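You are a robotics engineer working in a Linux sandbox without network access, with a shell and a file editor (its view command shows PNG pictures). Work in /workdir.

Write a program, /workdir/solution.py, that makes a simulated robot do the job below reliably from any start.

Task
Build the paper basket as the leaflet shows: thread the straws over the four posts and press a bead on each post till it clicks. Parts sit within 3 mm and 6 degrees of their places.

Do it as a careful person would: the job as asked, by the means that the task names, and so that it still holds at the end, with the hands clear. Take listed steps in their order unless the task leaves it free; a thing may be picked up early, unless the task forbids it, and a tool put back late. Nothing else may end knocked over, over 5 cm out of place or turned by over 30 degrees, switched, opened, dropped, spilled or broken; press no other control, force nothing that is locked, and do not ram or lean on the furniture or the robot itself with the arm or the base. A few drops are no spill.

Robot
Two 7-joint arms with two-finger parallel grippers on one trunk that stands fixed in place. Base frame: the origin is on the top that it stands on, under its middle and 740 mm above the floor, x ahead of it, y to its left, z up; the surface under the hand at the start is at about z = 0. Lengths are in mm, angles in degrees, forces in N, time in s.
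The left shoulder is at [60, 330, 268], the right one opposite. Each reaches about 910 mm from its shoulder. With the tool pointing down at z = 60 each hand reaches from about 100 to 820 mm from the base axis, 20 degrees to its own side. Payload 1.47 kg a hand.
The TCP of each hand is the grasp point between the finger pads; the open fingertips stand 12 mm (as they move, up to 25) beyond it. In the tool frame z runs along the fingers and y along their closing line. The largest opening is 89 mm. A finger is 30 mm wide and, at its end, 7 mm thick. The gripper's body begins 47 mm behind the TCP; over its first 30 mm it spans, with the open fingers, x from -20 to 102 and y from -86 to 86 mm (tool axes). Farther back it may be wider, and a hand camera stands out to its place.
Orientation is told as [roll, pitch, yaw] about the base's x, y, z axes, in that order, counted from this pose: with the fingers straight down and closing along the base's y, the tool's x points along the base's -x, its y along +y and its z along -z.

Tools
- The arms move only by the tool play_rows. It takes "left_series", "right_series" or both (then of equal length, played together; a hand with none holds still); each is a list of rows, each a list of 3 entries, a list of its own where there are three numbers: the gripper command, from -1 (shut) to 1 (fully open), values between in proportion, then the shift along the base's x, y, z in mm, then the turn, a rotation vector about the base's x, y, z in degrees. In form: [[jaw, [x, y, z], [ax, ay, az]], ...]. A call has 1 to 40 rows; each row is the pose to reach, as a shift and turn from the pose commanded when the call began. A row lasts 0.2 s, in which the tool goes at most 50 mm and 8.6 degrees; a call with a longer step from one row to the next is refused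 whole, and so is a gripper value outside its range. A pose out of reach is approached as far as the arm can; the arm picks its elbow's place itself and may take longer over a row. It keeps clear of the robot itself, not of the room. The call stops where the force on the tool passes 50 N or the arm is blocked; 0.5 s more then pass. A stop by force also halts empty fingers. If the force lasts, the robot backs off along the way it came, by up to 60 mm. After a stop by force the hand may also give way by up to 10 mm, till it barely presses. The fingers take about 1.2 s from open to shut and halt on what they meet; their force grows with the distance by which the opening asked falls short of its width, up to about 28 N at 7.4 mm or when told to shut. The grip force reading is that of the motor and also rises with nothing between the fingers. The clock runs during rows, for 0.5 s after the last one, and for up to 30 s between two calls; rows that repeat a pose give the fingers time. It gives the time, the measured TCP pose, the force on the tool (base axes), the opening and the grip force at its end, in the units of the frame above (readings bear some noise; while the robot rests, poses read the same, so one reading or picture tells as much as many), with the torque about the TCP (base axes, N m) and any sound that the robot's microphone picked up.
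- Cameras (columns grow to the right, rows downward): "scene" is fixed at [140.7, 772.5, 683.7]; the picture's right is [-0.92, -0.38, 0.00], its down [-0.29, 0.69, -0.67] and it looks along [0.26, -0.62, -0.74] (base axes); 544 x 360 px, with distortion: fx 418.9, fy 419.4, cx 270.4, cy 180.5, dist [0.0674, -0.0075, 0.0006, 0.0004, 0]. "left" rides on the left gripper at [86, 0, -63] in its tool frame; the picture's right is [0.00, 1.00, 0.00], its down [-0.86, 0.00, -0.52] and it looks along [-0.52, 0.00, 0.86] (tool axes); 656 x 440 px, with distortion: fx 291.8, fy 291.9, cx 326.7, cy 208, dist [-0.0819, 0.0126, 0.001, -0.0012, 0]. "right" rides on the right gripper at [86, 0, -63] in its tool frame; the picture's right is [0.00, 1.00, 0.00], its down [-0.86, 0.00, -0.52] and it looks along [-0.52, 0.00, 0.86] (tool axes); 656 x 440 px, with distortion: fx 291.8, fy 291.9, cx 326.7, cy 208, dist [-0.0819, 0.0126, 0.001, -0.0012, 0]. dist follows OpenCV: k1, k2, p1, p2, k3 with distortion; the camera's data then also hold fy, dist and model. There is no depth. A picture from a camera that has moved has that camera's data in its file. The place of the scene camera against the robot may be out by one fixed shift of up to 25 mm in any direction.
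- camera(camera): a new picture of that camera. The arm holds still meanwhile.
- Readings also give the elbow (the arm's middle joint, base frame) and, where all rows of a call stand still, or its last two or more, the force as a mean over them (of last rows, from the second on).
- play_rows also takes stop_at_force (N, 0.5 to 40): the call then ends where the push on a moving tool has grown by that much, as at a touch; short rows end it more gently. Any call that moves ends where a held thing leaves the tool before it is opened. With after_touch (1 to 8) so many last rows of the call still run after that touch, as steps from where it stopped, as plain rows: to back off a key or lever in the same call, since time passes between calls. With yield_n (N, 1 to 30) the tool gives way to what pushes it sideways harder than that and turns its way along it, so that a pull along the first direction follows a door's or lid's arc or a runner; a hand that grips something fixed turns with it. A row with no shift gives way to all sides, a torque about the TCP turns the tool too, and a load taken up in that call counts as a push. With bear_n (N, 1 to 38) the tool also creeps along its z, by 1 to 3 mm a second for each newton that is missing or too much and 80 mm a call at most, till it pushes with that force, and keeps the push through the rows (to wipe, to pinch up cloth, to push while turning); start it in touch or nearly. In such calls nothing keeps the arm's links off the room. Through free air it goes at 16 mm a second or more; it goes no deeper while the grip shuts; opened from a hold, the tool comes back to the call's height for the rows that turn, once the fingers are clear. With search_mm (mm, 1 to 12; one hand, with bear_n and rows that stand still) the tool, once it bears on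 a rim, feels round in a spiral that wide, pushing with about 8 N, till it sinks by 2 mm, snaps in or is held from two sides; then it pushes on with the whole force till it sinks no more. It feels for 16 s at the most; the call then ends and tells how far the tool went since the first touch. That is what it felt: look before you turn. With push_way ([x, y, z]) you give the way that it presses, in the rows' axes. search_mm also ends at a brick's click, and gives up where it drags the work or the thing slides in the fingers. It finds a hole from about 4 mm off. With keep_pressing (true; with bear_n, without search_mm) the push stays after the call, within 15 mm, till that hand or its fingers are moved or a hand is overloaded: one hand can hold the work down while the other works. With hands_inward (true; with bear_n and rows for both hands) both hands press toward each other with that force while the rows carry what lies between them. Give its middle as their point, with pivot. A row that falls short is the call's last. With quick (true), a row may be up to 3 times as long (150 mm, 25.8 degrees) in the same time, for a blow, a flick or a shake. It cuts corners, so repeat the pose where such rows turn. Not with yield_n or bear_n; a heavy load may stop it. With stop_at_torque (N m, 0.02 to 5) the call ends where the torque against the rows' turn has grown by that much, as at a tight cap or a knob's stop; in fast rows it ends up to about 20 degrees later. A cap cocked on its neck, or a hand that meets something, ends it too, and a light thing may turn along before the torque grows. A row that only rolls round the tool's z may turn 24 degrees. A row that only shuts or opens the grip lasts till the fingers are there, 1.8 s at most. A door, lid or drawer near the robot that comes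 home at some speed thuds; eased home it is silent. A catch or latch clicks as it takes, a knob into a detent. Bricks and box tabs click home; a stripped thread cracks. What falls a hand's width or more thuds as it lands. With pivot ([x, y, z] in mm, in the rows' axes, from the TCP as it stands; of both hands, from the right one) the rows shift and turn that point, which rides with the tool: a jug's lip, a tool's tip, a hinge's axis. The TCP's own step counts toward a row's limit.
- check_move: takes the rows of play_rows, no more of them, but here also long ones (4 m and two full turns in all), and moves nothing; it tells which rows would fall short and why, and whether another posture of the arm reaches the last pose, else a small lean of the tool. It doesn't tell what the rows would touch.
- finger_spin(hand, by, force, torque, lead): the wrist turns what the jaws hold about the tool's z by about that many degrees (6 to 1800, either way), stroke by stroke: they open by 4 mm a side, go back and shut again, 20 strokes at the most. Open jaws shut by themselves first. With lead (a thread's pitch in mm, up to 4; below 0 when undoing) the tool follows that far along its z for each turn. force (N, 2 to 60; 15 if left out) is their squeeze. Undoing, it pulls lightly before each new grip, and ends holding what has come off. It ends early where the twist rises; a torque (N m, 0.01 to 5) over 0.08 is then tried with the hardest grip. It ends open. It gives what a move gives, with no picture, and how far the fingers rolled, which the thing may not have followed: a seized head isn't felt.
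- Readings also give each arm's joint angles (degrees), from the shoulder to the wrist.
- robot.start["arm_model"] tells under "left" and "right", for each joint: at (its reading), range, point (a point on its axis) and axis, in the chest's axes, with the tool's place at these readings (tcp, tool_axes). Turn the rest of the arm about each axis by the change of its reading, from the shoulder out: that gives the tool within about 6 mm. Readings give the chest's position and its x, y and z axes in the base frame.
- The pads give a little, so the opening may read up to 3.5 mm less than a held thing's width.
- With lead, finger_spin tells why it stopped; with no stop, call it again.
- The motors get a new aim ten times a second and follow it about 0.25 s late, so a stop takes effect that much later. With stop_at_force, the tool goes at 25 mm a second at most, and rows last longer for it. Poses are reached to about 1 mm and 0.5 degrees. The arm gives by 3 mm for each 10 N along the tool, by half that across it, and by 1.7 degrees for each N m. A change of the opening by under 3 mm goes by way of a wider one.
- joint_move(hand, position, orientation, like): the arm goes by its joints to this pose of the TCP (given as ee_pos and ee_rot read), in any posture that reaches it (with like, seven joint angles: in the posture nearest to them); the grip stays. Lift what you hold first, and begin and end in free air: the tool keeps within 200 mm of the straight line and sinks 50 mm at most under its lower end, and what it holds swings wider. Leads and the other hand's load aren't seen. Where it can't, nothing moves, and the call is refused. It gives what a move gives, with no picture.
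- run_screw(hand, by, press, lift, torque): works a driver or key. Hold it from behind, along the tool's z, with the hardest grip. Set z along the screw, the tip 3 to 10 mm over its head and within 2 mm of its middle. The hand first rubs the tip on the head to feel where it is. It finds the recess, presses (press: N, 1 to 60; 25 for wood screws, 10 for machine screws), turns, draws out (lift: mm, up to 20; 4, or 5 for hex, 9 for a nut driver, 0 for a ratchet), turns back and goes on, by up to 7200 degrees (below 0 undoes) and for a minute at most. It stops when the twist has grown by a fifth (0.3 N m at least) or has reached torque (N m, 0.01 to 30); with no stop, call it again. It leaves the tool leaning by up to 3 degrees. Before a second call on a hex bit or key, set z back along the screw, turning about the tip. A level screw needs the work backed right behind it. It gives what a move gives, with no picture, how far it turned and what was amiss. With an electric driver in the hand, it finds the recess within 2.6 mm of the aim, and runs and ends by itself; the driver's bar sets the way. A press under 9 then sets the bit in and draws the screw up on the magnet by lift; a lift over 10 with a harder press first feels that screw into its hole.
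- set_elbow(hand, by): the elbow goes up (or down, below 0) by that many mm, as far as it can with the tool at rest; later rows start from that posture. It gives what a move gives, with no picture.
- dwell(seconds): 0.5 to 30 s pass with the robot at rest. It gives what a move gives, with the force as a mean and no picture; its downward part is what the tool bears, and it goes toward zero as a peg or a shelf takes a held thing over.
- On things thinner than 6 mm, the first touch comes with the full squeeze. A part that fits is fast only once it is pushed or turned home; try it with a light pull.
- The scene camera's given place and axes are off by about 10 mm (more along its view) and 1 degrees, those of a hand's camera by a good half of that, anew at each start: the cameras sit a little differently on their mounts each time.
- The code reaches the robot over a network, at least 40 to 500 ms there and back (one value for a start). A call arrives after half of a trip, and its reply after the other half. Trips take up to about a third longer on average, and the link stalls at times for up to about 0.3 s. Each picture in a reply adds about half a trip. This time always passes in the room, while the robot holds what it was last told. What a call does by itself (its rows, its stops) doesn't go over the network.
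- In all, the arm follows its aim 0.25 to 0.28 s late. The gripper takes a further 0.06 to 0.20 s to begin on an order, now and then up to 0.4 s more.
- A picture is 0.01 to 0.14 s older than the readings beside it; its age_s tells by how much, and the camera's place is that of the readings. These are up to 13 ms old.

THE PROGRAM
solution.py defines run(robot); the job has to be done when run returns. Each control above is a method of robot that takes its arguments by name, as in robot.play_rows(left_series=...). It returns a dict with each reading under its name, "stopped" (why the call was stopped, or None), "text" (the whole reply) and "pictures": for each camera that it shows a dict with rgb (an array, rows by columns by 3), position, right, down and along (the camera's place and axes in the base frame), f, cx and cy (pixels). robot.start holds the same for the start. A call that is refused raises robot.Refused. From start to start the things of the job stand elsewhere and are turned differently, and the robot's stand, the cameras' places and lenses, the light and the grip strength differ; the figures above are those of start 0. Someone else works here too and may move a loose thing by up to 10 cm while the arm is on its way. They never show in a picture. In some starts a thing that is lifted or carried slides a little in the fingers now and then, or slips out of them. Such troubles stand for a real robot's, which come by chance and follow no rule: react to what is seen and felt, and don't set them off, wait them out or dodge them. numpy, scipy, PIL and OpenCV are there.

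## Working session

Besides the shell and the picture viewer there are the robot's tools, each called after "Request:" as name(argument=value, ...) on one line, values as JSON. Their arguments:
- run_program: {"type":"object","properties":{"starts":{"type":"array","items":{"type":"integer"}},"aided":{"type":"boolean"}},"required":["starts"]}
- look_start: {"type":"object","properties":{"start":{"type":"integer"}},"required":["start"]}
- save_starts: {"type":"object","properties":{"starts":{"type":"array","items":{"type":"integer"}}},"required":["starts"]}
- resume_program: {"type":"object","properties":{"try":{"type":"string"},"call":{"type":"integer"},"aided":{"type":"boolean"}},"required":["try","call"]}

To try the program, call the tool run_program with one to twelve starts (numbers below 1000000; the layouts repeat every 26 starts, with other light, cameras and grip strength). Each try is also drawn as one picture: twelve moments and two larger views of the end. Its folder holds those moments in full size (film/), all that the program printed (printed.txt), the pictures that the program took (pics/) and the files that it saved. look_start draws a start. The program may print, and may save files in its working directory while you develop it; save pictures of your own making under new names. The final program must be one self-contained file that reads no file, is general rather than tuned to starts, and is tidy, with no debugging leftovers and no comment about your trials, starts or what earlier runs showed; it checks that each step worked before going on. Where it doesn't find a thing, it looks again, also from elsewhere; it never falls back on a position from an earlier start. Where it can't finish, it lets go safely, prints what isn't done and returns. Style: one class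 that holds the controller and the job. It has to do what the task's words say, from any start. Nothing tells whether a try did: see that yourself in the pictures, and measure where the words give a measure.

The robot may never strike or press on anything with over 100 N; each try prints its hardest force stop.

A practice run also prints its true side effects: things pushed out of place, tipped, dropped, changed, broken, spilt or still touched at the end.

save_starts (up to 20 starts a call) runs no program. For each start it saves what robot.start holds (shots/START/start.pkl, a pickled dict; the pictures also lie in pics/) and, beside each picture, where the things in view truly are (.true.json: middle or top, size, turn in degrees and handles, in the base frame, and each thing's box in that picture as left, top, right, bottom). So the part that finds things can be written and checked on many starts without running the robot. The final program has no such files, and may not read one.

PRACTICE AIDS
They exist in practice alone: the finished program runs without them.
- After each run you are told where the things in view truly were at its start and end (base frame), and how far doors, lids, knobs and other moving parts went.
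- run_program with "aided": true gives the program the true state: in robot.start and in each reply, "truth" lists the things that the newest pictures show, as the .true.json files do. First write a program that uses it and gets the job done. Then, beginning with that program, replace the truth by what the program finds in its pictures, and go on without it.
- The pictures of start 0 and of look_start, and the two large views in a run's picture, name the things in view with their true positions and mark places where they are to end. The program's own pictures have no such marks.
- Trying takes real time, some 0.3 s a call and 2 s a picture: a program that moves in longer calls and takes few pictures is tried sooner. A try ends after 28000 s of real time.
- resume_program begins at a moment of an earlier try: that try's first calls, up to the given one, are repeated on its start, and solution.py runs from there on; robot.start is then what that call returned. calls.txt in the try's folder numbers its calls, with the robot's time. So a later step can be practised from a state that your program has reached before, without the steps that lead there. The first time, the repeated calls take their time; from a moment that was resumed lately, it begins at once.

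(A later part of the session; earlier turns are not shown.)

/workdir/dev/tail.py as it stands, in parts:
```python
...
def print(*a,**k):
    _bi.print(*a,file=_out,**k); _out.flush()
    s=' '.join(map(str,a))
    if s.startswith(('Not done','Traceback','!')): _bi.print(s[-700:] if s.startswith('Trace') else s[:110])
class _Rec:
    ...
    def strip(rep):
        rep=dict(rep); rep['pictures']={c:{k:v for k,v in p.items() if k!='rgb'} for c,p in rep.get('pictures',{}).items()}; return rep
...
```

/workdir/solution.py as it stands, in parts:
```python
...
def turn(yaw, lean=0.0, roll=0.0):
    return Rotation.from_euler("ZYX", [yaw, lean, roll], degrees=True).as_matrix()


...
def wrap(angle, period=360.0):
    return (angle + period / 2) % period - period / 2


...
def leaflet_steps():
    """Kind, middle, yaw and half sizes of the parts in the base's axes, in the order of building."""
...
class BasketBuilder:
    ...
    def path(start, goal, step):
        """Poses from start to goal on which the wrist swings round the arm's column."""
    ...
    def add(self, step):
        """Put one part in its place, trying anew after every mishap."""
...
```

View /workdir/runs/040_start96/film.png

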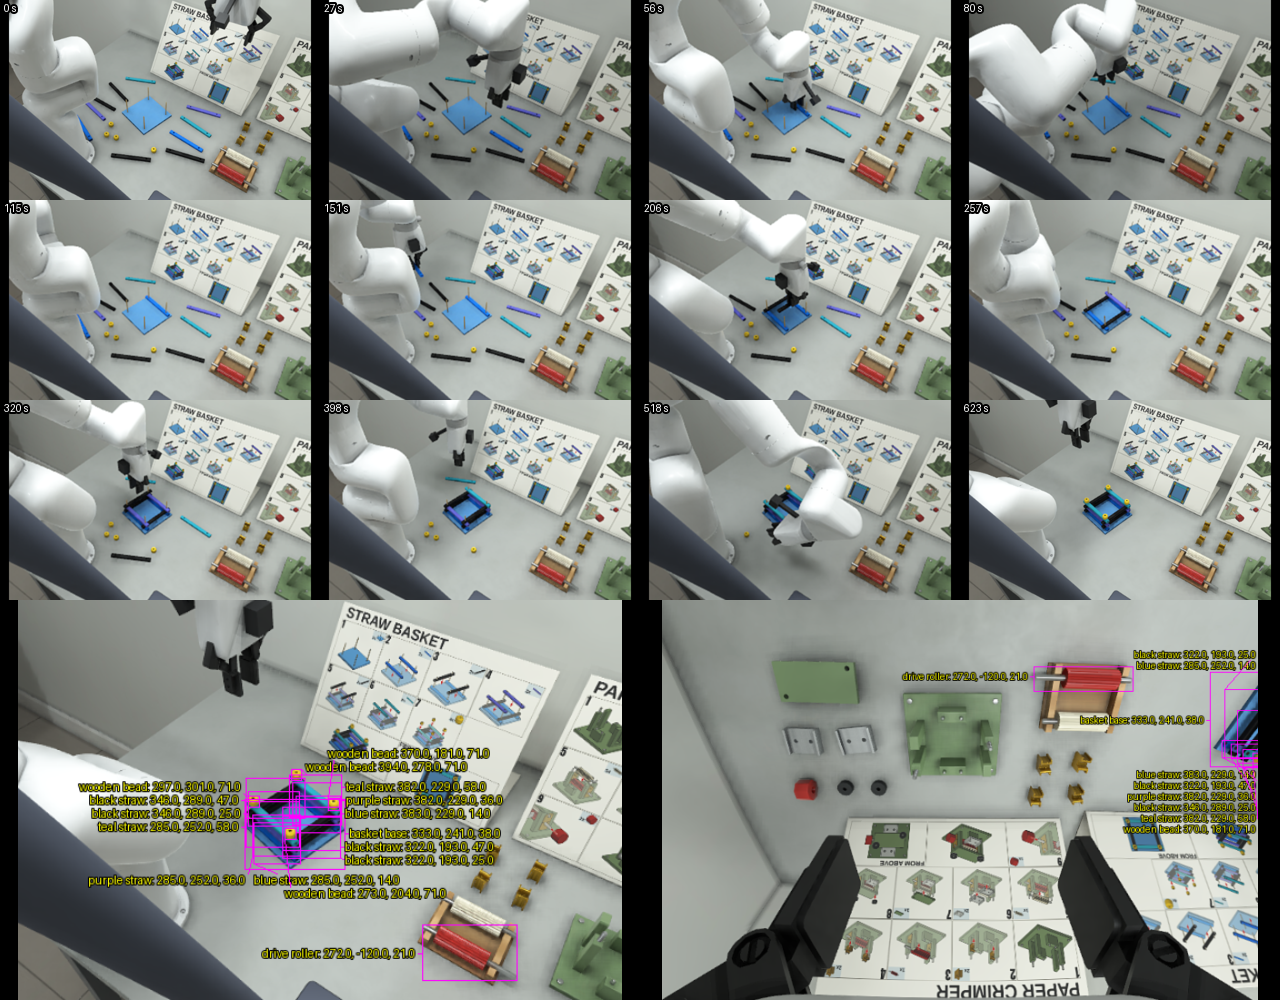

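Request:
run_program(starts=[104,105,106,107,108,109,110,111,112,113,114,115], aided=false)

```text
start 104: the program ran to its end; ended at 598 s after 304 calls; force stops 0; side effects: none; picture: runs/041_start104/film.png
truly, at the start (base frame, mm): basket base middle [323.0, 231.0, 38.0], turned -97.0 degrees; blue straw middle [316.0, 59.0, 6.0], turned -88.0 degrees; blue straw middle [275.0, 414.0, 6.0], turned -97.0 degrees; black straw middle [354.0, 390.0, 6.0], turned -90.0 degrees; black straw middle [160.0, 154.0, 6.0], turned -66.0 degrees; purple straw middle [190.0, 444.0, 6.0], turned -119.0 degrees; purple straw middle [410.0, 78.0, 6.0], turned -90.0 degrees; black straw middle [253.0, 39.0, 6.0], turned -91.0 degrees; black straw middle [317.0, 411.0, 6.0], turned -89.0 degrees; teal straw middle [391.0, 414.0, 6.0], turned -89.0 degrees; teal straw middle [368.0, 65.0, 6.0], turned -90.0 degrees; wooden bead middle [169.0, 280.0, 8.0], turned -31.0 degrees; wooden bead middle [221.0, 297.0, 8.0], turned 23.0 degrees; wooden bead middle [224.0, 219.0, 8.0], turned 7.0 degrees; wooden bead middle [223.0, 138.0, 8.0], turned -30.0 degrees; leaflet middle [565.0, 289.0, 133.0], turned -100.0 degrees
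truly, at the end (base frame, mm): basket base middle [325.0, 232.0, 38.0], turned -97.0 degrees; blue straw middle [375.0, 225.0, 14.0], turned -97.0 degrees; blue straw middle [275.0, 238.0, 14.0], turned -97.0 degrees; black straw middle [331.0, 281.0, 25.0], turned -7.0 degrees; black straw middle [319.0, 182.0, 47.0], turned -7.0 degrees; purple straw middle [276.0, 238.0, 36.0], turned -97.0 degrees; purple straw middle [374.0, 225.0, 36.0], turned -97.0 degrees; black straw middle [319.0, 183.0, 25.0], turned -7.0 degrees; black straw middle [330.0, 282.0, 47.0], turned 173.0 degrees; teal straw middle [275.0, 238.0, 58.0], turned -97.0 degrees; teal straw middle [374.0, 226.0, 58.0], turned -97.0 degrees; wooden bead middle [269.0, 188.0, 71.0], turned -52.0 degrees; wooden bead middle [281.0, 287.0, 71.0], turned 53.0 degrees; wooden bead middle [380.0, 275.0, 71.0], turned -142.0 degrees; wooden bead middle [368.0, 176.0, 71.0], turned 128.0 degrees; leaflet middle [565.0, 289.0, 133.0], turned -100.0 degrees
Part 6: the fingers missed a purple part.

start 105: the program ran to its end; ended at 516 s after 267 calls; force stops 0; side effects: none; picture: runs/041_start105/film.png
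truly, at the start (base frame, mm): basket base middle [351.0, 224.0, 38.0], turned -89.0 degrees; blue straw middle [324.0, 40.0, 6.0], turned -93.0 degrees; blue straw middle [277.0, 435.0, 6.0], turned -86.0 degrees; black straw middle [370.0, 408.0, 6.0], turned -84.0 degrees; black straw middle [151.0, 141.0, 6.0], turned -111.0 degrees; purple straw middle [185.0, 447.0, 6.0], turned -74.0 degrees; purple straw middle [438.0, 43.0, 6.0], turned -106.0 degrees; black straw middle [248.0, 35.0, 6.0], turned -83.0 degrees; black straw middle [320.0, 420.0, 6.0], turned -90.0 degrees; teal straw middle [433.0, 447.0, 6.0], turned -78.0 degrees; teal straw middle [379.0, 40.0, 6.0], turned -79.0 degrees; wooden bead middle [199.0, 301.0, 8.0], turned 16.0 degrees; wooden bead middle [234.0, 323.0, 8.0], turned 2.0 degrees; wooden bead middle [288.0, 325.0, 8.0], turned 27.0 degrees; wooden bead middle [225.0, 262.0, 8.0], turned 11.0 degrees; bearing block middle [408.0, -90.0, 14.0], turned -96.0 degrees
truly, at the end (base frame, mm): basket base middle [359.0, 222.0, 38.0], turned -89.0 degrees; blue straw middle [409.0, 224.0, 14.0], turned -89.0 degrees; blue straw middle [309.0, 221.0, 14.0], turned -89.0 degrees; black straw middle [358.0, 272.0, 25.0], turned 1.0 degrees; black straw middle [360.0, 173.0, 47.0], turned 1.0 degrees; purple straw middle [310.0, 221.0, 36.0], turned -89.0 degrees; purple straw middle [409.0, 223.0, 36.0], turned -89.0 degrees; black straw middle [361.0, 173.0, 25.0], turned 1.0 degrees; black straw middle [358.0, 272.0, 47.0], turned 1.0 degrees; teal straw middle [309.0, 221.0, 58.0], turned -89.0 degrees; teal straw middle [408.0, 224.0, 58.0], turned -89.0 degrees; wooden bead middle [310.0, 171.0, 71.0], turned -119.0 degrees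; wooden bead middle [308.0, 271.0, 71.0], turned 33.0 degrees; wooden bead middle [410.0, 174.0, 71.0], turned 54.0 degrees; wooden bead middle [408.0, 274.0, 71.0], turned -178.0 degrees; leaflet middle [586.0, 292.0, 133.0], turned -87.0 degrees

start 106: the program ran to its end; ended at 547 s after 300 calls; force stops 0; side effects: none; picture: runs/041_start106/film.png
truly, at the start (base frame, mm): basket base middle [327.0, 247.0, 38.0], turned -92.0 degrees; blue straw middle [316.0, 31.0, 6.0], turned -78.0 degrees; blue straw middle [259.0, 420.0, 6.0], turned -87.0 degrees; black straw middle [365.0, 427.0, 6.0], turned -90.0 degrees; black straw middle [177.0, 50.0, 6.0], turned -84.0 degrees; purple straw middle [195.0, 398.0, 6.0], turned -122.0 degrees; purple straw middle [435.0, 41.0, 6.0], turned -82.0 degrees; black straw middle [237.0, 49.0, 6.0], turned -96.0 degrees; black straw middle [310.0, 448.0, 6.0], turned -72.0 degrees; teal straw middle [428.0, 453.0, 6.0], turned -101.0 degrees; teal straw middle [391.0, 80.0, 6.0], turned -88.0 degrees; wooden bead middle [232.0, 309.0, 8.0], turned 22.0 degrees; wooden bead middle [319.0, 153.0, 8.0], turned -8.0 degrees; wooden bead middle [185.0, 240.0, 8.0], turned -19.0 degrees; wooden bead middle [215.0, 200.0, 8.0], turned 19.0 degrees; bearing block middle [473.0, -85.0, 14.0], turned -83.0 degrees
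truly, at the end (base frame, mm): basket base middle [332.0, 247.0, 38.0], turned -93.0 degrees; blue straw middle [382.0, 245.0, 14.0], turned -92.0 degrees; blue straw middle [282.0, 249.0, 14.0], turned -93.0 degrees; black straw middle [335.0, 297.0, 25.0], turned -2.0 degrees; black straw middle [330.0, 198.0, 25.0], turned -3.0 degrees; purple straw middle [282.0, 249.0, 36.0], turned -93.0 degrees; purple straw middle [382.0, 244.0, 36.0], turned -93.0 degrees; black straw middle [329.0, 197.0, 47.0], turned -3.0 degrees; black straw middle [335.0, 296.0, 47.0], turned 177.0 degrees; teal straw middle [282.0, 250.0, 58.0], turned -92.0 degrees; teal straw middle [381.0, 244.0, 58.0], turned -93.0 degrees; wooden bead middle [284.0, 299.0, 71.0], turned 22.0 degrees; wooden bead middle [379.0, 195.0, 71.0], turned 176.0 degrees; wooden bead middle [279.0, 199.0, 71.0], turned -3.0 degrees; wooden bead middle [384.0, 295.0, 71.0], turned -48.0 degrees; leaflet middle [593.0, 224.0, 133.0], turned -89.0 degrees
Part 4: a part slipped out of the fingers.
Part 4: the fingers missed a black part.

start 107: the program ran to its end; ended at 440 s after 248 calls; force stops 0; side effects: none; picture: runs/041_start107/film.png
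truly, at the start (base frame, mm): basket base middle [385.0, 242.0, 38.0], turned -108.0 degrees; blue straw middle [311.0, 43.0, 6.0], turned -84.0 degrees; blue straw middle [152.0, 305.0, 6.0], turned -83.0 degrees; black straw middle [379.0, 433.0, 6.0], turned -92.0 degrees; black straw middle [192.0, 78.0, 6.0], turned -121.0 degrees; purple straw middle [261.0, 463.0, 6.0], turned -77.0 degrees; purple straw middle [479.0, 52.0, 6.0], turned -81.0 degrees; black straw middle [256.0, 62.0, 6.0], turned -91.0 degrees; black straw middle [318.0, 405.0, 6.0], turned -103.0 degrees; teal straw middle [468.0, 432.0, 6.0], turned -114.0 degrees; teal straw middle [400.0, 35.0, 6.0], turned -90.0 degrees; wooden bead middle [259.0, 230.0, 8.0], turned 20.0 degrees; wooden bead middle [255.0, 311.0, 8.0], turned 14.0 degrees; wooden bead middle [265.0, 192.0, 8.0], turned -23.0 degrees; wooden bead middle [202.0, 227.0, 8.0], turned 5.0 degrees; bearing block middle [408.0, -90.0, 14.0], turned -96.0 degrees
truly, at the end (base frame, mm): basket base middle [390.0, 243.0, 38.0], turned -106.0 degrees; blue straw middle [438.0, 230.0, 14.0], turned -106.0 degrees; blue straw middle [342.0, 257.0, 14.0], turned -106.0 degrees; black straw middle [404.0, 291.0, 47.0], turned 164.0 degrees; black straw middle [376.0, 196.0, 47.0], turned 164.0 degrees; purple straw middle [342.0, 258.0, 36.0], turned -107.0 degrees; purple straw middle [437.0, 229.0, 36.0], turned -106.0 degrees; black straw middle [376.0, 196.0, 25.0], turned -16.0 degrees; black straw middle [404.0, 291.0, 25.0], turned -16.0 degrees; teal straw middle [343.0, 257.0, 58.0], turned -106.0 degrees; teal straw middle [437.0, 229.0, 58.0], turned -106.0 degrees; wooden bead middle [452.0, 277.0, 71.0],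 turned -104.0 degrees; wooden bead middle [356.0, 306.0, 71.0], turned 16.0 degrees; wooden bead middle [424.0, 181.0, 71.0], turned 165.0 degrees; wooden bead middle [328.0, 210.0, 71.0], turned -131.0 degrees; leaflet middle [616.0, 219.0, 133.0], turned -91.0 degrees

start 108: the program ran to its end; ended at 552 s after 267 calls; force stops 0; side effects: none; picture: runs/041_start108/film.png
truly, at the start (base frame, mm): basket base middle [317.0, 217.0, 38.0], turned -90.0 degrees; blue straw middle [334.0, 55.0, 6.0], turned -91.0 degrees; blue straw middle [172.0, 359.0, 6.0], turned -84.0 degrees; black straw middle [349.0, 422.0, 6.0], turned -91.0 degrees; black straw middle [122.0, 199.0, 6.0], turned -99.0 degrees; purple straw middle [268.0, 383.0, 6.0], turned -81.0 degrees; purple straw middle [415.0, 75.0, 6.0], turned -89.0 degrees; black straw middle [215.0, 59.0, 6.0], turned -76.0 degrees; black straw middle [317.0, 411.0, 6.0], turned -89.0 degrees; teal straw middle [412.0, 382.0, 6.0], turned -95.0 degrees; teal straw middle [381.0, 20.0, 6.0], turned -93.0 degrees; wooden bead middle [169.0, 230.0, 8.0], turned 12.0 degrees; wooden bead middle [185.0, 174.0, 8.0], turned 27.0 degrees; wooden bead middle [290.0, 120.0, 8.0], turned 0.0 degrees; wooden bead middle [275.0, 77.0, 8.0], turned 5.0 degrees; leaflet middle [581.0, 258.0, 133.0], turned -103.0 degrees
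truly, at the end (base frame, mm): basket base middle [320.0, 219.0, 38.0], turned -89.0 degrees; blue straw middle [370.0, 220.0, 14.0], turned -89.0 degrees; blue straw middle [271.0, 219.0, 14.0], turned -89.0 degrees; black straw middle [320.0, 269.0, 47.0], turned 1.0 degrees; black straw middle [321.0, 169.0, 47.0], turned 1.0 degrees; purple straw middle [271.0, 218.0, 36.0], turned -89.0 degrees; purple straw middle [371.0, 220.0, 36.0], turned -89.0 degrees; black straw middle [321.0, 169.0, 25.0], turned 1.0 degrees; black straw middle [320.0, 269.0, 25.0], turned 1.0 degrees; teal straw middle [370.0, 220.0, 58.0], turned -89.0 degrees; teal straw middle [271.0, 219.0, 58.0], turned -89.0 degrees; wooden bead middle [271.0, 168.0, 71.0], turned 27.0 degrees; wooden bead middle [270.0, 268.0, 71.0], turned 134.0 degrees; wooden bead middle [371.0, 170.0, 71.0], turned 150.0 degrees; wooden bead middle [369.0, 270.0, 71.0], turned -160.0 degrees; leaflet middle [581.0, 258.0, 133.0], turned -103.0 degrees
Part 2: a part slipped out of the fingers.

start 109: the program ran to its end; ended at 535 s after 278 calls; force stops 0; side effects: none; picture: runs/041_start109/film.png
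truly, at the start (base frame, mm): basket base middle [311.0, 236.0, 38.0], turned -90.0 degrees; blue straw middle [330.0, 68.0, 6.0], turned -88.0 degrees; blue straw middle [270.0, 400.0, 6.0], turned -80.0 degrees; black straw middle [358.0, 419.0, 6.0], turned -90.0 degrees; black straw middle [124.0, 164.0, 6.0], turned -96.0 degrees; purple straw middle [148.0, 384.0, 6.0], turned -97.0 degrees; purple straw middle [426.0, 125.0, 6.0], turned -74.0 degrees; black straw middle [264.0, 41.0, 6.0], turned -70.0 degrees; black straw middle [311.0, 446.0, 6.0], turned -91.0 degrees; teal straw middle [420.0, 359.0, 6.0], turned -106.0 degrees; teal straw middle [378.0, 50.0, 6.0], turned -93.0 degrees; wooden bead middle [197.0, 325.0, 8.0], turned -12.0 degrees; wooden bead middle [204.0, 257.0, 8.0], turned 18.0 degrees; wooden bead middle [186.0, 182.0, 8.0], turned -23.0 degrees; wooden bead middle [199.0, 144.0, 8.0], turned 6.0 degrees; leaflet middle [617.0, 171.0, 133.0], turned -94.0 degrees
truly, at the end (base frame, mm): basket base middle [314.0, 234.0, 38.0], turned -90.0 degrees; blue straw middle [365.0, 234.0, 14.0], turned -90.0 degrees; blue straw middle [265.0, 234.0, 14.0], turned -90.0 degrees; black straw middle [315.0, 283.0, 25.0], turned 0.0 degrees; black straw middle [315.0, 184.0, 47.0], turned 0.0 degrees; purple straw middle [265.0, 233.0, 36.0], turned -90.0 degrees; purple straw middle [364.0, 234.0, 36.0], turned -90.0 degrees; black straw middle [314.0, 184.0, 25.0], turned 0.0 degrees; black straw middle [315.0, 284.0, 47.0], turned -180.0 degrees; teal straw middle [364.0, 234.0, 58.0], turned -90.0 degrees; teal straw middle [265.0, 234.0, 58.0], turned -90.0 degrees; wooden bead middle [264.0, 184.0, 71.0], turned -163.0 degrees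; wooden bead middle [264.0, 284.0, 71.0], turned -146.0 degrees; wooden bead middle [364.0, 284.0, 71.0], turned -180.0 degrees; wooden bead middle [364.0, 184.0, 71.0], turned 91.0 degrees; drive roller middle [272.0, -120.0, 21.0], turned 180.0 degrees

start 110: the program ran to its end; ended at 532 s after 297 calls; force stops 0; side effects: none; picture: runs/041_start110/film.png
truly, at the start (base frame, mm): basket base middle [352.0, 238.0, 38.0], turned -96.0 degrees; blue straw middle [326.0, 68.0, 6.0], turned -95.0 degrees; blue straw middle [273.0, 406.0, 6.0], turned -96.0 degrees; black straw middle [365.0, 450.0, 6.0], turned -84.0 degrees; black straw middle [138.0, 168.0, 6.0], turned -120.0 degrees; purple straw middle [177.0, 385.0, 6.0], turned -88.0 degrees; purple straw middle [414.0, 71.0, 6.0], turned -96.0 degrees; black straw middle [274.0, 47.0, 6.0], turned -105.0 degrees; black straw middle [312.0, 453.0, 6.0], turned -91.0 degrees; teal straw middle [475.0, 399.0, 6.0], turned -89.0 degrees; teal straw middle [364.0, 61.0, 6.0], turned -90.0 degrees; wooden bead middle [160.0, 261.0, 8.0], turned 12.0 degrees; wooden bead middle [234.0, 333.0, 8.0], turned -4.0 degrees; wooden bead middle [232.0, 251.0, 8.0], turned -18.0 degrees; wooden bead middle [241.0, 158.0, 8.0], turned -20.0 degrees; bearing block middle [408.0, -90.0, 14.0], turned -96.0 degrees
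truly, at the end (base frame, mm): basket base middle [353.0, 236.0, 38.0], turned -97.0 degrees; blue straw middle [403.0, 230.0, 14.0], turned -97.0 degrees; blue straw middle [303.0, 242.0, 14.0], turned -97.0 degrees; black straw middle [359.0, 285.0, 25.0], turned -7.0 degrees; black straw middle [347.0, 187.0, 47.0], turned -7.0 degrees; purple straw middle [303.0, 242.0, 36.0], turned -97.0 degrees; purple straw middle [402.0, 230.0, 36.0], turned -97.0 degrees; black straw middle [347.0, 187.0, 25.0], turned -7.0 degrees; black straw middle [359.0, 286.0, 47.0], turned -7.0 degrees; teal straw middle [303.0, 243.0, 58.0], turned -97.0 degrees; teal straw middle [402.0, 230.0, 58.0], turned -97.0 degrees; wooden bead middle [297.0, 193.0, 71.0], turned -7.0 degrees; wooden bead middle [309.0, 292.0, 71.0], turned 10.0 degrees; wooden bead middle [408.0, 280.0, 71.0], turned 172.0 degrees; wooden bead middle [396.0, 181.0, 71.0], turned 144.0 degrees; leaflet middle [602.0, 199.0, 133.0], turned -91.0 degrees
Part 1: the blue part has to be gripped anew.

start 111: the program ran to its end; ended at 566 s after 256 calls; force stops 0; side effects: none; picture: runs/041_start111/film.png
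truly, at the start (base frame, mm): basket base middle [361.0, 247.0, 38.0], turned -81.0 degrees; blue straw middle [327.0, 56.0, 6.0], turned -84.0 degrees; blue straw middle [275.0, 466.0, 6.0], turned -83.0 degrees; black straw middle [371.0, 445.0, 6.0], turned -96.0 degrees; black straw middle [107.0, 172.0, 6.0], turned -120.0 degrees; purple straw middle [155.0, 386.0, 6.0], turned -79.0 degrees; purple straw middle [438.0, 82.0, 6.0], turned -117.0 degrees; black straw middle [255.0, 91.0, 6.0], turned -89.0 degrees; black straw middle [333.0, 448.0, 6.0], turned -90.0 degrees; teal straw middle [428.0, 416.0, 6.0], turned -85.0 degrees; teal straw middle [369.0, 79.0, 6.0], turned -83.0 degrees; wooden bead middle [311.0, 357.0, 8.0], turned 2.0 degrees; wooden bead middle [175.0, 271.0, 8.0], turned 23.0 degrees; wooden bead middle [252.0, 245.0, 8.0], turned -9.0 degrees; wooden bead middle [188.0, 167.0, 8.0], turned 2.0 degrees; bearing block middle [473.0, -85.0, 14.0], turned -83.0 degrees
truly, at the end (base frame, mm): basket base middle [366.0, 246.0, 38.0], turned -80.0 degrees; blue straw middle [415.0, 255.0, 14.0], turned -80.0 degrees; blue straw middle [317.0, 238.0, 14.0], turned -80.0 degrees; black straw middle [358.0, 296.0, 25.0], turned 10.0 degrees; black straw middle [374.0, 197.0, 47.0], turned 10.0 degrees; purple straw middle [317.0, 237.0, 36.0], turned -80.0 degrees; purple straw middle [415.0, 255.0, 36.0], turned -80.0 degrees; black straw middle [375.0, 197.0, 25.0], turned 10.0 degrees; black straw middle [357.0, 295.0, 47.0], turned 10.0 degrees; teal straw middle [415.0, 255.0, 58.0], turned -80.0 degrees; teal straw middle [317.0, 238.0, 58.0], turned -80.0 degrees; wooden bead middle [424.0, 206.0, 71.0], turned 55.0 degrees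; wooden bead middle [325.0, 188.0, 71.0], turned 21.0 degrees; wooden bead middle [406.0, 304.0, 71.0], turned 37.0 degrees; wooden bead middle [308.0, 287.0, 71.0], turned 9.0 degrees; leaflet middle [596.0, 211.0, 133.0], turned -91.0 degrees

start 112: the program ran to its end; ended at 527 s after 297 calls; force stops 0; side effects: none; picture: runs/041_start112/film.png
truly, at the start (base frame, mm): basket base middle [342.0, 235.0, 38.0], turned -97.0 degrees; blue straw middle [308.0, 68.0, 6.0], turned -85.0 degrees; blue straw middle [273.0, 399.0, 6.0], turned -84.0 degrees; black straw middle [370.0, 389.0, 6.0], turned -86.0 degrees; black straw middle [127.0, 182.0, 6.0], turned -113.0 degrees; purple straw middle [201.0, 454.0, 6.0], turned -74.0 degrees; purple straw middle [448.0, 151.0, 6.0], turned -98.0 degrees; black straw middle [242.0, 66.0, 6.0], turned -85.0 degrees; black straw middle [318.0, 432.0, 6.0], turned -90.0 degrees; teal straw middle [480.0, 427.0, 6.0], turned -82.0 degrees; teal straw middle [355.0, 54.0, 6.0], turned -100.0 degrees; wooden bead middle [222.0, 352.0, 8.0], turned 23.0 degrees; wooden bead middle [213.0, 283.0, 8.0], turned -7.0 degrees; wooden bead middle [185.0, 192.0, 8.0], turned -32.0 degrees; wooden bead middle [227.0, 238.0, 8.0], turned 11.0 degrees; bearing block middle [473.0, -85.0, 14.0], turned -83.0 degrees
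truly, at the end (base frame, mm): basket base middle [346.0, 234.0, 38.0], turned -97.0 degrees; blue straw middle [396.0, 228.0, 14.0], turned -97.0 degrees; blue straw middle [297.0, 240.0, 14.0], turned -97.0 degrees; black straw middle [352.0, 283.0, 25.0], turned -7.0 degrees; black straw middle [339.0, 185.0, 47.0], turned -7.0 degrees; purple straw middle [296.0, 240.0, 36.0], turned -97.0 degrees; purple straw middle [396.0, 228.0, 36.0], turned -97.0 degrees; black straw middle [340.0, 185.0, 25.0], turned -7.0 degrees; black straw middle [352.0, 283.0, 47.0], turned 173.0 degrees; teal straw middle [296.0, 240.0, 58.0], turned -97.0 degrees; teal straw middle [396.0, 228.0, 58.0], turned -97.0 degrees; wooden bead middle [302.0, 290.0, 71.0], turned 38.0 degrees; wooden bead middle [290.0, 190.0, 71.0], turned -7.0 degrees; wooden bead middle [401.0, 278.0, 71.0], turned 174.0 degrees; wooden bead middle [389.0, 179.0, 71.0], turned 37.0 degrees; leaflet middle [619.0, 333.0, 133.0], turned -93.0 degrees

start 113: the program ran to its end; ended at 499 s after 251 calls; force stops 0; side effects: none; picture: runs/041_start113/film.png
truly, at the start (base frame, mm): basket base middle [345.0, 242.0, 38.0], turned -100.0 degrees; blue straw middle [319.0, 68.0, 6.0], turned -98.0 degrees; blue straw middle [166.0, 337.0, 6.0], turned -112.0 degrees; black straw middle [362.0, 423.0, 6.0], turned -78.0 degrees; black straw middle [206.0, 34.0, 6.0], turned -77.0 degrees; purple straw middle [269.0, 463.0, 6.0], turned -104.0 degrees; purple straw middle [427.0, 27.0, 6.0], turned -87.0 degrees; black straw middle [269.0, 40.0, 6.0], turned -92.0 degrees; black straw middle [317.0, 411.0, 6.0], turned -89.0 degrees; teal straw middle [411.0, 455.0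, 6.0], turned -96.0 degrees; teal straw middle [362.0, 73.0, 6.0], turned -88.0 degrees; wooden bead middle [280.0, 357.0, 8.0], turned -15.0 degrees; wooden bead middle [225.0, 252.0, 8.0], turned -13.0 degrees; wooden bead middle [181.0, 184.0, 8.0], turned 6.0 degrees; wooden bead middle [221.0, 145.0, 8.0], turned 0.0 degrees; leaflet middle [583.0, 175.0, 133.0], turned -81.0 degrees
truly, at the end (base frame, mm): basket base middle [346.0, 240.0, 38.0], turned -99.0 degrees; blue straw middle [395.0, 232.0, 14.0], turned -99.0 degrees; blue straw middle [298.0, 249.0, 14.0], turned -99.0 degrees; black straw middle [355.0, 289.0, 47.0], turned 171.0 degrees; black straw middle [338.0, 191.0, 47.0], turned -9.0 degrees; purple straw middle [298.0, 249.0, 36.0], turned -99.0 degrees; purple straw middle [396.0, 232.0, 36.0], turned -100.0 degrees; black straw middle [338.0, 191.0, 25.0], turned -10.0 degrees; black straw middle [354.0, 289.0, 25.0], turned -9.0 degrees; teal straw middle [297.0, 248.0, 58.0], turned -100.0 degrees; teal straw middle [396.0, 231.0, 58.0], turned -100.0 degrees; wooden bead middle [404.0, 281.0, 71.0], turned 171.0 degrees; wooden bead middle [305.0, 298.0, 71.0], turned -179.0 degrees; wooden bead middle [289.0, 199.0, 71.0], turned -112.0 degrees; wooden bead middle [387.0, 183.0, 71.0], turned 135.0 degrees; leaflet middle [583.0, 175.0, 133.0], turned -81.0 degrees

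start 114: the program ran to its end; ended at 575 s after 267 calls; force stops 0; side effects: none; picture: runs/041_start114/film.png
truly, at the start (base frame, mm): basket base middle [363.0, 254.0, 38.0], turned -93.0 degrees; blue straw middle [325.0, 100.0, 6.0], turned -95.0 degrees; blue straw middle [268.0, 420.0, 6.0], turned -80.0 degrees; black straw middle [364.0, 428.0, 6.0], turned -84.0 degrees; purple straw middle [206.0, 459.0, 6.0], turned -105.0 degrees; purple straw middle [407.0, 77.0, 6.0], turned -90.0 degrees; black straw middle [267.0, 101.0, 6.0], turned -96.0 degrees; black straw middle [319.0, 406.0, 6.0], turned -96.0 degrees; teal straw middle [438.0, 456.0, 6.0], turned -98.0 degrees; teal straw middle [370.0, 52.0, 6.0], turned -93.0 degrees; wooden bead middle [181.0, 290.0, 8.0], turned 20.0 degrees; wooden bead middle [248.0, 322.0, 8.0], turned -15.0 degrees; wooden bead middle [197.0, 254.0, 8.0], turned -5.0 degrees; wooden bead middle [252.0, 268.0, 8.0], turned 13.0 degrees; leaflet middle [598.0, 195.0, 133.0], turned -96.0 degrees; bearing block middle [473.0, -85.0, 14.0], turned -83.0 degrees
truly, at the end (base frame, mm): basket base middle [370.0, 255.0, 38.0], turned -92.0 degrees; blue straw middle [419.0, 253.0, 14.0], turned -92.0 degrees; blue straw middle [320.0, 257.0, 14.0], turned -92.0 degrees; black straw middle [372.0, 304.0, 47.0], turned 178.0 degrees; black straw middle [369.0, 205.0, 47.0], turned -2.0 degrees; purple straw middle [320.0, 257.0, 36.0], turned -92.0 degrees; purple straw middle [420.0, 253.0, 36.0], turned -92.0 degrees; black straw middle [369.0, 205.0, 25.0], turned -2.0 degrees; black straw middle [372.0, 304.0, 25.0], turned 178.0 degrees; teal straw middle [320.0, 257.0,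 58.0], turned -92.0 degrees; teal straw middle [420.0, 253.0, 58.0], turned -92.0 degrees; wooden bead middle [318.0, 207.0, 71.0], turned -115.0 degrees; wooden bead middle [422.0, 303.0, 71.0], turned 133.0 degrees; wooden bead middle [322.0, 306.0, 71.0], turned -172.0 degrees; wooden bead middle [418.0, 203.0, 71.0], turned 87.0 degrees; leaflet middle [598.0, 195.0, 133.0], turned -96.0 degrees

start 115: the program ran to its end; ended at 505 s after 281 calls; force stops 0; side effects: none; picture: runs/041_start115/film.png
truly, at the start (base frame, mm): basket base middle [338.0, 235.0, 38.0], turned -70.0 degrees; blue straw middle [318.0, 62.0, 6.0], turned -97.0 degrees; blue straw middle [267.0, 405.0, 6.0], turned -89.0 degrees; black straw middle [351.0, 433.0, 6.0], turned -88.0 degrees; black straw middle [173.0, 38.0, 6.0], turned -115.0 degrees; purple straw middle [181.0, 436.0, 6.0], turned -55.0 degrees; purple straw middle [399.0, 47.0, 6.0], turned -90.0 degrees; black straw middle [251.0, 46.0, 6.0], turned -85.0 degrees; black straw middle [317.0, 411.0, 6.0], turned -89.0 degrees; teal straw middle [413.0, 415.0, 6.0], turned -81.0 degrees; teal straw middle [365.0, 39.0, 6.0], turned -91.0 degrees; wooden bead middle [160.0, 276.0, 8.0], turned 20.0 degrees; wooden bead middle [227.0, 330.0, 8.0], turned 13.0 degrees; wooden bead middle [226.0, 260.0, 8.0], turned -21.0 degrees; wooden bead middle [152.0, 234.0, 8.0], turned 23.0 degrees; bearing block middle [408.0, -90.0, 14.0], turned -96.0 degrees
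truly, at the end (base frame, mm): basket base middle [343.0, 235.0, 38.0], turned -70.0 degrees; blue straw middle [390.0, 252.0, 14.0], turned 111.0 degrees; blue straw middle [297.0, 218.0, 14.0], turned -70.0 degrees; black straw middle [326.0, 281.0, 47.0], turned 20.0 degrees; black straw middle [361.0, 188.0, 47.0], turned 21.0 degrees; purple straw middle [297.0, 217.0, 36.0], turned -69.0 degrees; purple straw middle [391.0, 252.0, 36.0], turned -69.0 degrees; black straw middle [362.0, 187.0, 25.0], turned 21.0 degrees; black straw middle [326.0, 281.0, 25.0], turned 21.0 degrees; teal straw middle [390.0, 251.0, 58.0], turned 110.0 degrees; teal straw middle [297.0, 218.0, 58.0], turned -70.0 degrees; wooden bead middle [314.0, 170.0, 71.0], turned 21.0 degrees; wooden bead middle [373.0, 299.0, 71.0], turned 44.0 degrees; wooden bead middle [408.0, 205.0, 71.0], turned 11.0 degrees; wooden bead middle [279.0, 264.0, 71.0], turned -115.0 degrees; leaflet middle [576.0, 219.0, 133.0], turned -81.0 degrees
```

Request:
run_program(starts=[116,117], aided=false)

```text
start 116: the program ran to its end; ended at 521 s after 264 calls; force stops 0; side effects: none; picture: runs/042_start116/film.png
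truly, at the start (base frame, mm): basket base middle [315.0, 253.0, 38.0], turned -93.0 degrees; blue straw middle [324.0, 94.0, 6.0], turned -87.0 degrees; blue straw middle [183.0, 400.0, 6.0], turned -94.0 degrees; black straw middle [365.0, 430.0, 6.0], turned -99.0 degrees; black straw middle [145.0, 180.0, 6.0], turned -98.0 degrees; purple straw middle [254.0, 476.0, 6.0], turned -113.0 degrees; purple straw middle [429.0, 53.0, 6.0], turned -84.0 degrees; black straw middle [201.0, 60.0, 6.0], turned -95.0 degrees; black straw middle [322.0, 431.0, 6.0], turned -94.0 degrees; teal straw middle [435.0, 395.0, 6.0], turned -81.0 degrees; teal straw middle [384.0, 48.0, 6.0], turned -97.0 degrees; wooden bead middle [255.0, 389.0, 8.0], turned 8.0 degrees; wooden bead middle [185.0, 310.0, 8.0], turned 2.0 degrees; wooden bead middle [190.0, 205.0, 8.0], turned 24.0 degrees; wooden bead middle [275.0, 98.0, 8.0], turned 22.0 degrees; bearing block middle [473.0, -85.0, 14.0], turned -83.0 degrees
truly, at the end (base frame, mm): basket base middle [318.0, 252.0, 38.0], turned -94.0 degrees; blue straw middle [368.0, 248.0, 14.0], turned -94.0 degrees; blue straw middle [269.0, 255.0, 14.0], turned -94.0 degrees; black straw middle [321.0, 301.0, 47.0], turned 177.0 degrees; black straw middle [315.0, 202.0, 47.0], turned -4.0 degrees; purple straw middle [269.0, 255.0, 36.0], turned -93.0 degrees; purple straw middle [369.0, 248.0, 36.0], turned -94.0 degrees; black straw middle [315.0, 202.0, 25.0], turned -4.0 degrees; black straw middle [322.0, 301.0, 25.0], turned 177.0 degrees; teal straw middle [368.0, 248.0, 58.0], turned -94.0 degrees; teal straw middle [269.0, 255.0, 58.0], turned -94.0 degrees; wooden bead middle [371.0, 298.0, 71.0], turned -95.0 degrees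; wooden bead middle [265.0, 205.0, 71.0], turned -164.0 degrees; wooden bead middle [272.0, 305.0, 71.0], turned -138.0 degrees; wooden bead middle [365.0, 199.0, 71.0], turned -158.0 degrees; leaflet middle [574.0, 221.0, 133.0], turned -88.0 degrees

start 117: the program ran to its end; ended at 697 s after 320 calls; force stops 0; side effects: none; picture: runs/042_start117/film.png
truly, at the start (base frame, mm): basket base middle [353.0, 243.0, 38.0], turned -84.0 degrees; blue straw middle [324.0, 75.0, 6.0], turned -90.0 degrees; blue straw middle [167.0, 385.0, 6.0], turned -87.0 degrees; black straw middle [456.0, 339.0, 6.0], turned -94.0 degrees; black straw middle [152.0, 117.0, 6.0], turned -72.0 degrees; purple straw middle [218.0, 414.0, 6.0], turned -77.0 degrees; purple straw middle [465.0, 119.0, 6.0], turned -91.0 degrees; black straw middle [249.0, 38.0, 6.0], turned -52.0 degrees; black straw middle [359.0, 431.0, 6.0], turned -98.0 degrees; teal straw middle [409.0, 430.0, 6.0], turned -90.0 degrees; teal straw middle [385.0, 46.0, 6.0], turned -60.0 degrees; wooden bead middle [278.0, 389.0, 8.0], turned 25.0 degrees; wooden bead middle [190.0, 259.0, 8.0], turned 12.0 degrees; wooden bead middle [235.0, 226.0, 8.0], turned 29.0 degrees; wooden bead middle [253.0, 150.0, 8.0], turned 23.0 degrees; leaflet middle [587.0, 183.0, 133.0], turned -89.0 degrees
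truly, at the end (base frame, mm): basket base middle [354.0, 242.0, 38.0], turned -84.0 degrees; blue straw middle [404.0, 247.0, 14.0], turned -84.0 degrees; blue straw middle [305.0, 237.0, 14.0], turned -84.0 degrees; black straw middle [350.0, 292.0, 25.0], turned 6.0 degrees; black straw middle [360.0, 193.0, 47.0], turned 6.0 degrees; purple straw middle [305.0, 237.0, 36.0], turned -84.0 degrees; purple straw middle [404.0, 247.0, 36.0], turned -84.0 degrees; black straw middle [359.0, 193.0, 25.0], turned 6.0 degrees; black straw middle [350.0, 292.0, 47.0], turned -174.0 degrees; teal straw middle [404.0, 247.0, 58.0], turned -84.0 degrees; teal straw middle [304.0, 238.0, 58.0], turned -84.0 degrees; wooden bead middle [399.0, 297.0, 71.0], turned -130.0 degrees; wooden bead middle [310.0, 187.0, 71.0], turned 27.0 degrees; wooden bead middle [299.0, 287.0, 71.0], turned 29.0 degrees; wooden bead middle [409.0, 197.0, 71.0], turned -157.0 degrees; leaflet middle [587.0, 183.0, 133.0], turned -89.0 degrees
Part 5: the fingers missed a purple part.
Part 6: a part slipped out of the fingers.
```

```bash
cd /workdir; cat > dev/measure_end.py <<'E'
import numpy as np
# start: base x y yaw | ten straws x y z yaw (blue blue black black purple purple black black teal teal) | four beads x y z
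D = """
92 363 252 -85|414 256 14 -85 314 248 14 -85 368 201 25 -175 368 201 47 5 314 248 36 -85 413 255 36 -85 360 301 47 5 359 301 25 -175 413 257 58 -85 314 247 58 -85|309 297 71 318 197 71 418 206 71 409 306 71
93 358 233 -93|408 230 14 -93 309 236 14 -93 361 283 25 -3 355 183 47 -3 309 236 36 -93 408 230 36 -93 355 183 25 -3 361 282 47 177 407 230 58 -93 308 236 58 -94|305 186 71 411 280 71 311 286 71 405 180 71
94 385 247 -93|435 245 14 -93 336 250 14 -93 388 298 25 -3 383 197 47 177 336 250 36 -93 435 245 36 -93 382 197 25 -3 388 297 47 177 435 245 58 -93 335 250 58 -93|333 200 71 438 295 71 338 300 71 433 195 71
95 322 244 -96|372 239 14 -96 273 248 14 -96 328 293 25 -5 317 195 47 -6 272 249 36 -96 373 240 36 -96 317 195 25 -6 327 294 47 -5 273 248 58 -96 372 239 58 -96|377 289 71 267 199 71 277 299 71 367 189 71
96 333 241 -104|383 229 14 -104 285 252 14 -104 346 289 47 167 322 193 47 -14 285 252 36 -104 382 229 36 -104 322 193 25 -14 346 289 25 166 285 252 58 -104 382 229 58 -104|273 204 71 394 278 71 297 301 71 370 181 71
97 359 244 -92|409 242 14 -92 309 246 14 -92 361 293 25 -1 358 194 47 -2 310 246 36 -92 409 242 36 -92 358 194 25 -2 361 294 47 -2 410 242 58 -92 309 246 58 -92|407 192 71 411 292 71 311 295 71 308 195 71
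98 343 225 -79|392 235 14 -79 294 216 14 101 334 274 25 11 352 176 47 11 294 216 36 101 392 235 36 -79 353 176 25 11 334 274 47 11 293 217 58 -79 392 235 58 -79|303 167 71 284 265 71 383 284 71 401 186 71
99 355 245 -84|405 251 14 -83 306 240 14 -84 350 295 25 7 361 196 47 -173 306 240 36 -84 405 252 36 -84 361 196 25 7 350 295 47 -173 404 252 58 -83 305 240 58 -83|311 190 71 399 301 71 300 289 71 411 201 71
100 388 229 -84|437 234 14 -84 338 223 14 -83 383 279 25 6 393 179 47 6 338 223 36 -84 438 234 36 -84 393 179 25 -174 383 278 47 6 437 234 58 -83 338 223 58 -84|443 185 71 432 284 71 332 273 71 343 174 71
101 359 241 -103|408 230 14 -103 310 252 14 77 370 289 47 168 348 192 47 -12 310 252 36 -103 408 230 36 -102 348 192 25 -13 370 290 25 168 310 251 58 -103 407 230 58 -103|321 301 71 418 279 71 396 182 71 299 203 71
102 338 232 -80|387 241 14 -80 289 223 14 -80 330 281 25 11 347 183 47 10 289 222 36 100 387 241 36 -80 347 183 25 10 330 281 47 10 289 223 58 100 387 241 58 -79|298 174 71 378 290 71 280 272 71 396 192 71
103 349 251 -91|398 250 14 -91 299 251 14 -91 350 300 47 -1 348 200 47 -1 299 251 36 -91 398 250 36 -91 348 201 25 -1 349 301 25 179 399 250 58 -91 299 251 58 -91|298 201 71 398 200 71 299 301 71 399 300 71
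104 325 232 -97|375 225 14 -97 275 238 14 -97 331 281 25 -7 319 182 47 -7 276 238 36 -97 374 225 36 -97 319 183 25 -7 330 282 47 173 275 238 58 -97 374 226 58 -97|269 188 71 281 287 71 380 275 71 368 176 71
105 359 222 -89|409 224 14 -89 309 221 14 -89 358 272 25 1 360 173 47 1 310 221 36 -89 409 223 36 -89 361 173 25 1 358 272 47 1 309 221 58 -89 408 224 58 -89|310 171 71 308 271 71 410 174 71 408 274 71
106 332 247 -93|382 245 14 -92 282 249 14 -93 335 297 25 -2 330 198 25 -3 282 249 36 -93 382 244 36 -93 329 197 47 -3 335 296 47 177 282 250 58 -92 381 244 58 -93|284 299 71 379 195 71 279 199 71 384 295 71
107 390 243 -106|438 230 14 -106 342 257 14 -106 404 291 47 164 376 196 47 164 342 258 36 -107 437 229 36 -106 376 196 25 -16 404 291 25 -16 343 257 58 -106 437 229 58 -106|452 277 71 356 306 71 424 181 71 328 210 71
108 320 219 -89|370 220 14 -89 271 219 14 -89 320 269 47 1 321 169 47 1 271 218 36 -89 371 220 36 -89 321 169 25 1 320 269 25 1 370 220 58 -89 271 219 58 -89|271 168 71 270 268 71 371 170 71 369 270 71
109 314 234 -90|365 234 14 -90 265 234 14 -90 315 283 25 0 315 184 47 0 265 233 36 -90 364 234 36 -90 314 184 25 0 315 284 47 -180 364 234 58 -90 265 234 58 -90|264 184 71 264 284 71 364 284 71 364 184 71
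110 353 236 -97|403 230 14 -97 303 242 14 -97 359 285 25 -7 347 187 47 -7 303 242 36 -97 402 230 36 -97 347 187 25 -7 359 286 47 -7 303 243 58 -97 402 230 58 -97|297 193 71 309 292 71 408 280 71 396 181 71
111 366 246 -80|415 255 14 -80 317 238 14 -80 358 296 25 10 374 197 47 10 317 237 36 -80 415 255 36 -80 375 197 25 10 357 295 47 10 415 255 58 -80 317 238 58 -80|424 206 71 325 188 71 406 304 71 308 287 71
112 346 234 -97|396 228 14 -97 297 240 14 -97 352 283 25 -7 339 185 47 -7 296 240 36 -97 396 228 36 -97 340 185 25 -7 352 283 47 173 296 240 58 -97 396 228 58 -97|302 290 71 290 190 71 401 278 71 389 179 71
113 346 240 -99|395 232 14 -99 298 249 14 -99 355 289 47 171 338 191 47 -9 298 249 36 -99 396 232 36 -100 338 191 25 -10 354 289 25 -9 297 248 58 -100 396 231 58 -100|404 281 71 305 298 71 289 199 71 387 183 71
114 370 255 -92|419 253 14 -92 320 257 14 -92 372 304 47 178 369 205 47 -2 320 257 36 -92 420 253 36 -92 369 205 25 -2 372 304 25 178 320 257 58 -92 420 253 58 -92|318 207 71 422 303 71 322 306 71 418 203 71
115 343 235 -70|390 252 14 111 297 218 14 -70 326 281 47 20 361 188 47 21 297 217 36 -69 391 252 36 -69 362 187 25 21 326 281 25 21 390 251 58 110 297 218 58 -70|314 170 71 373 299 71 408 205 71 279 264 71
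116 318 252 -94|368 248 14 -94 269 255 14 -94 321 301 47 177 315 202 47 -4 269 255 36 -93 369 248 36 -94 315 202 25 -4 322 301 25 177 368 248 58 -94 269 255 58 -94|371 298 71 265 205 71 272 305 71 365 199 71
117 354 242 -84|404 247 14 -84 305 237 14 -84 350 292 25 6 360 193 47 6 305 237 36 -84 404 247 36 -84 359 193 25 6 350 292 47 -174 404 247 58 -84 304 238 58 -84|399 297 71 310 187 71 299 287 71 409 197 71
"""
import sys; sys.path.insert(0, "/workdir")
import solution as S
kinds = "blue blue black black purple purple black black teal teal".split() + ["bead"] * 4
W = A = 0
for line in D.strip().splitlines():
    b, s, e = (np.array(p.split(), float) for p in line.split("|"))
    parts = [(*p[:3], p[3]) for p in s.reshape(-1, 4)] + [(*p, None) for p in e.reshape(-1, 3)]
    used, w, a = set(), 0, 0
    for st in S.leaflet_steps():
        goal = np.array([b[1], b[2], 0]) + S.turn(b[3]) @ st.middle
        d, i = min((np.linalg.norm(np.array(p[:3]) - goal), i) for i, p in enumerate(parts) if kinds[i] == st.kind)
        used.add(i); w = max(w, d)
        if st.kind != "bead": a = max(a, abs(S.wrap(parts[i][3] - b[3] - st.yaw, 180)))
    print(int(b[0]), len(used), round(w, 1), a); W, A = max(W, w), max(A, a)
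print("worst", round(W, 2), A)
E
python3 dev/measure_end.py; rm -rf __pycache__
echo; for d in runs/04[012]_*; do echo "$d $(md5sum < $d/solution.py | cut -c1-8) $(tr '\n' ' ' < $d/printed.txt)"; done
echo; grep -c -i thud runs/04[012]_*/calls.txt | grep -v ':0'; head -5 runs/042_start117/calls.txt
md5sum solution.py; grep -n -E "open\(|truth|pickle|imwrite|np\.(load|save)" solution.py; grep -n "#" solution.py
```

```text
92 14 1.7 0
93 14 1.1 1.0
94 14 1.2 0
95 14 1.8 1.0
96 14 1.6 1.0
97 14 1.2 1.0
98 14 1.9 0
99 14 2.0 1.0
100 14 1.3 1.0
101 14 1.4 1.0
102 14 1.4 1.0
103 14 1.3 0
104 14 1.3 0
105 14 1.6 0
106 14 1.2 1.0
107 14 1.4 1.0
108 14 1.4 0
109 14 1.5 0
110 14 1.1 0
111 14 1.1 0
112 14 1.2 0
113 14 1.9 1.0
114 14 1.1 0
115 14 2.2 1.0
116 14 1.3 1.0
117 14 1.4 0
worst 2.21 1.0

runs/040_start100 9d1289c8 Part 1: the fingers missed a blue part. 
runs/040_start101 9d1289c8 
runs/040_start102 9d1289c8 
runs/040_start103 9d1289c8 
runs/040_start92 9d1289c8 Part 6: the fingers missed a purple part. 
runs/040_start93 9d1289c8 
runs/040_start94 9d1289c8 Part 6: a part slipped out of the fingers. 
runs/040_start95 9d1289c8 
runs/040_start96 9d1289c8 Part 2: a part slipped out of the fingers. 
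runs/040_start97 9d1289c8 
runs/040_start98 9d1289c8 
runs/040_start99 9d1289c8 Part 10: the fingers missed a teal part. 
runs/041_start104 9d1289c8 Part 6: the fingers missed a purple part. 
runs/041_start105 9d1289c8 
runs/041_start106 9d1289c8 Part 4: a part slipped out of the fingers. Part 4: the fingers missed a black part. 
runs/041_start107 9d1289c8 
runs/041_start108 9d1289c8 Part 2: a part slipped out of the fingers. 
runs/041_start109 9d1289c8 
runs/041_start110 9d1289c8 Part 1: the blue part has to be gripped anew. 
runs/041_start111 9d1289c8 
runs/041_start112 9d1289c8 
runs/041_start113 9d1289c8 
runs/041_start114 9d1289c8 
runs/041_start115 9d1289c8 
runs/042_start116 9d1289c8 
runs/042_start117 9d1289c8 Part 5: the fingers missed a purple part. Part 6: a part slipped out of the fingers. 

1 3.1 s play_rows
2 6.7 s play_rows
3 7.1 s camera
4 13.8 s play_rows
5 14.2 s camera
9d1289c86065eeca6ac8321085c43064  solution.py
20:# The kit, and the leaflet's layers from the bottom up; the first runs from left to right.
30:# The robot.
43:# The table: the robot stands at its near side, leaflets lean back from the far one, and another kit lies on the right.
290:    # ------------------------------------------------------------------ moving
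345:            # Every landing has its own small error, so the commanded pose is estimated over many.
423:    # ------------------------------------------------------------------ seeing
559:    # ------------------------------------------------------------------ the basket
696:    # ------------------------------------------------------------------ picking up and laying down
918:    # ------------------------------------------------------------------ measuring in the fingers
990:    # ------------------------------------------------------------------ mounting
1086:    # ------------------------------------------------------------------ putting things right
1239:    # ------------------------------------------------------------------ the job
```

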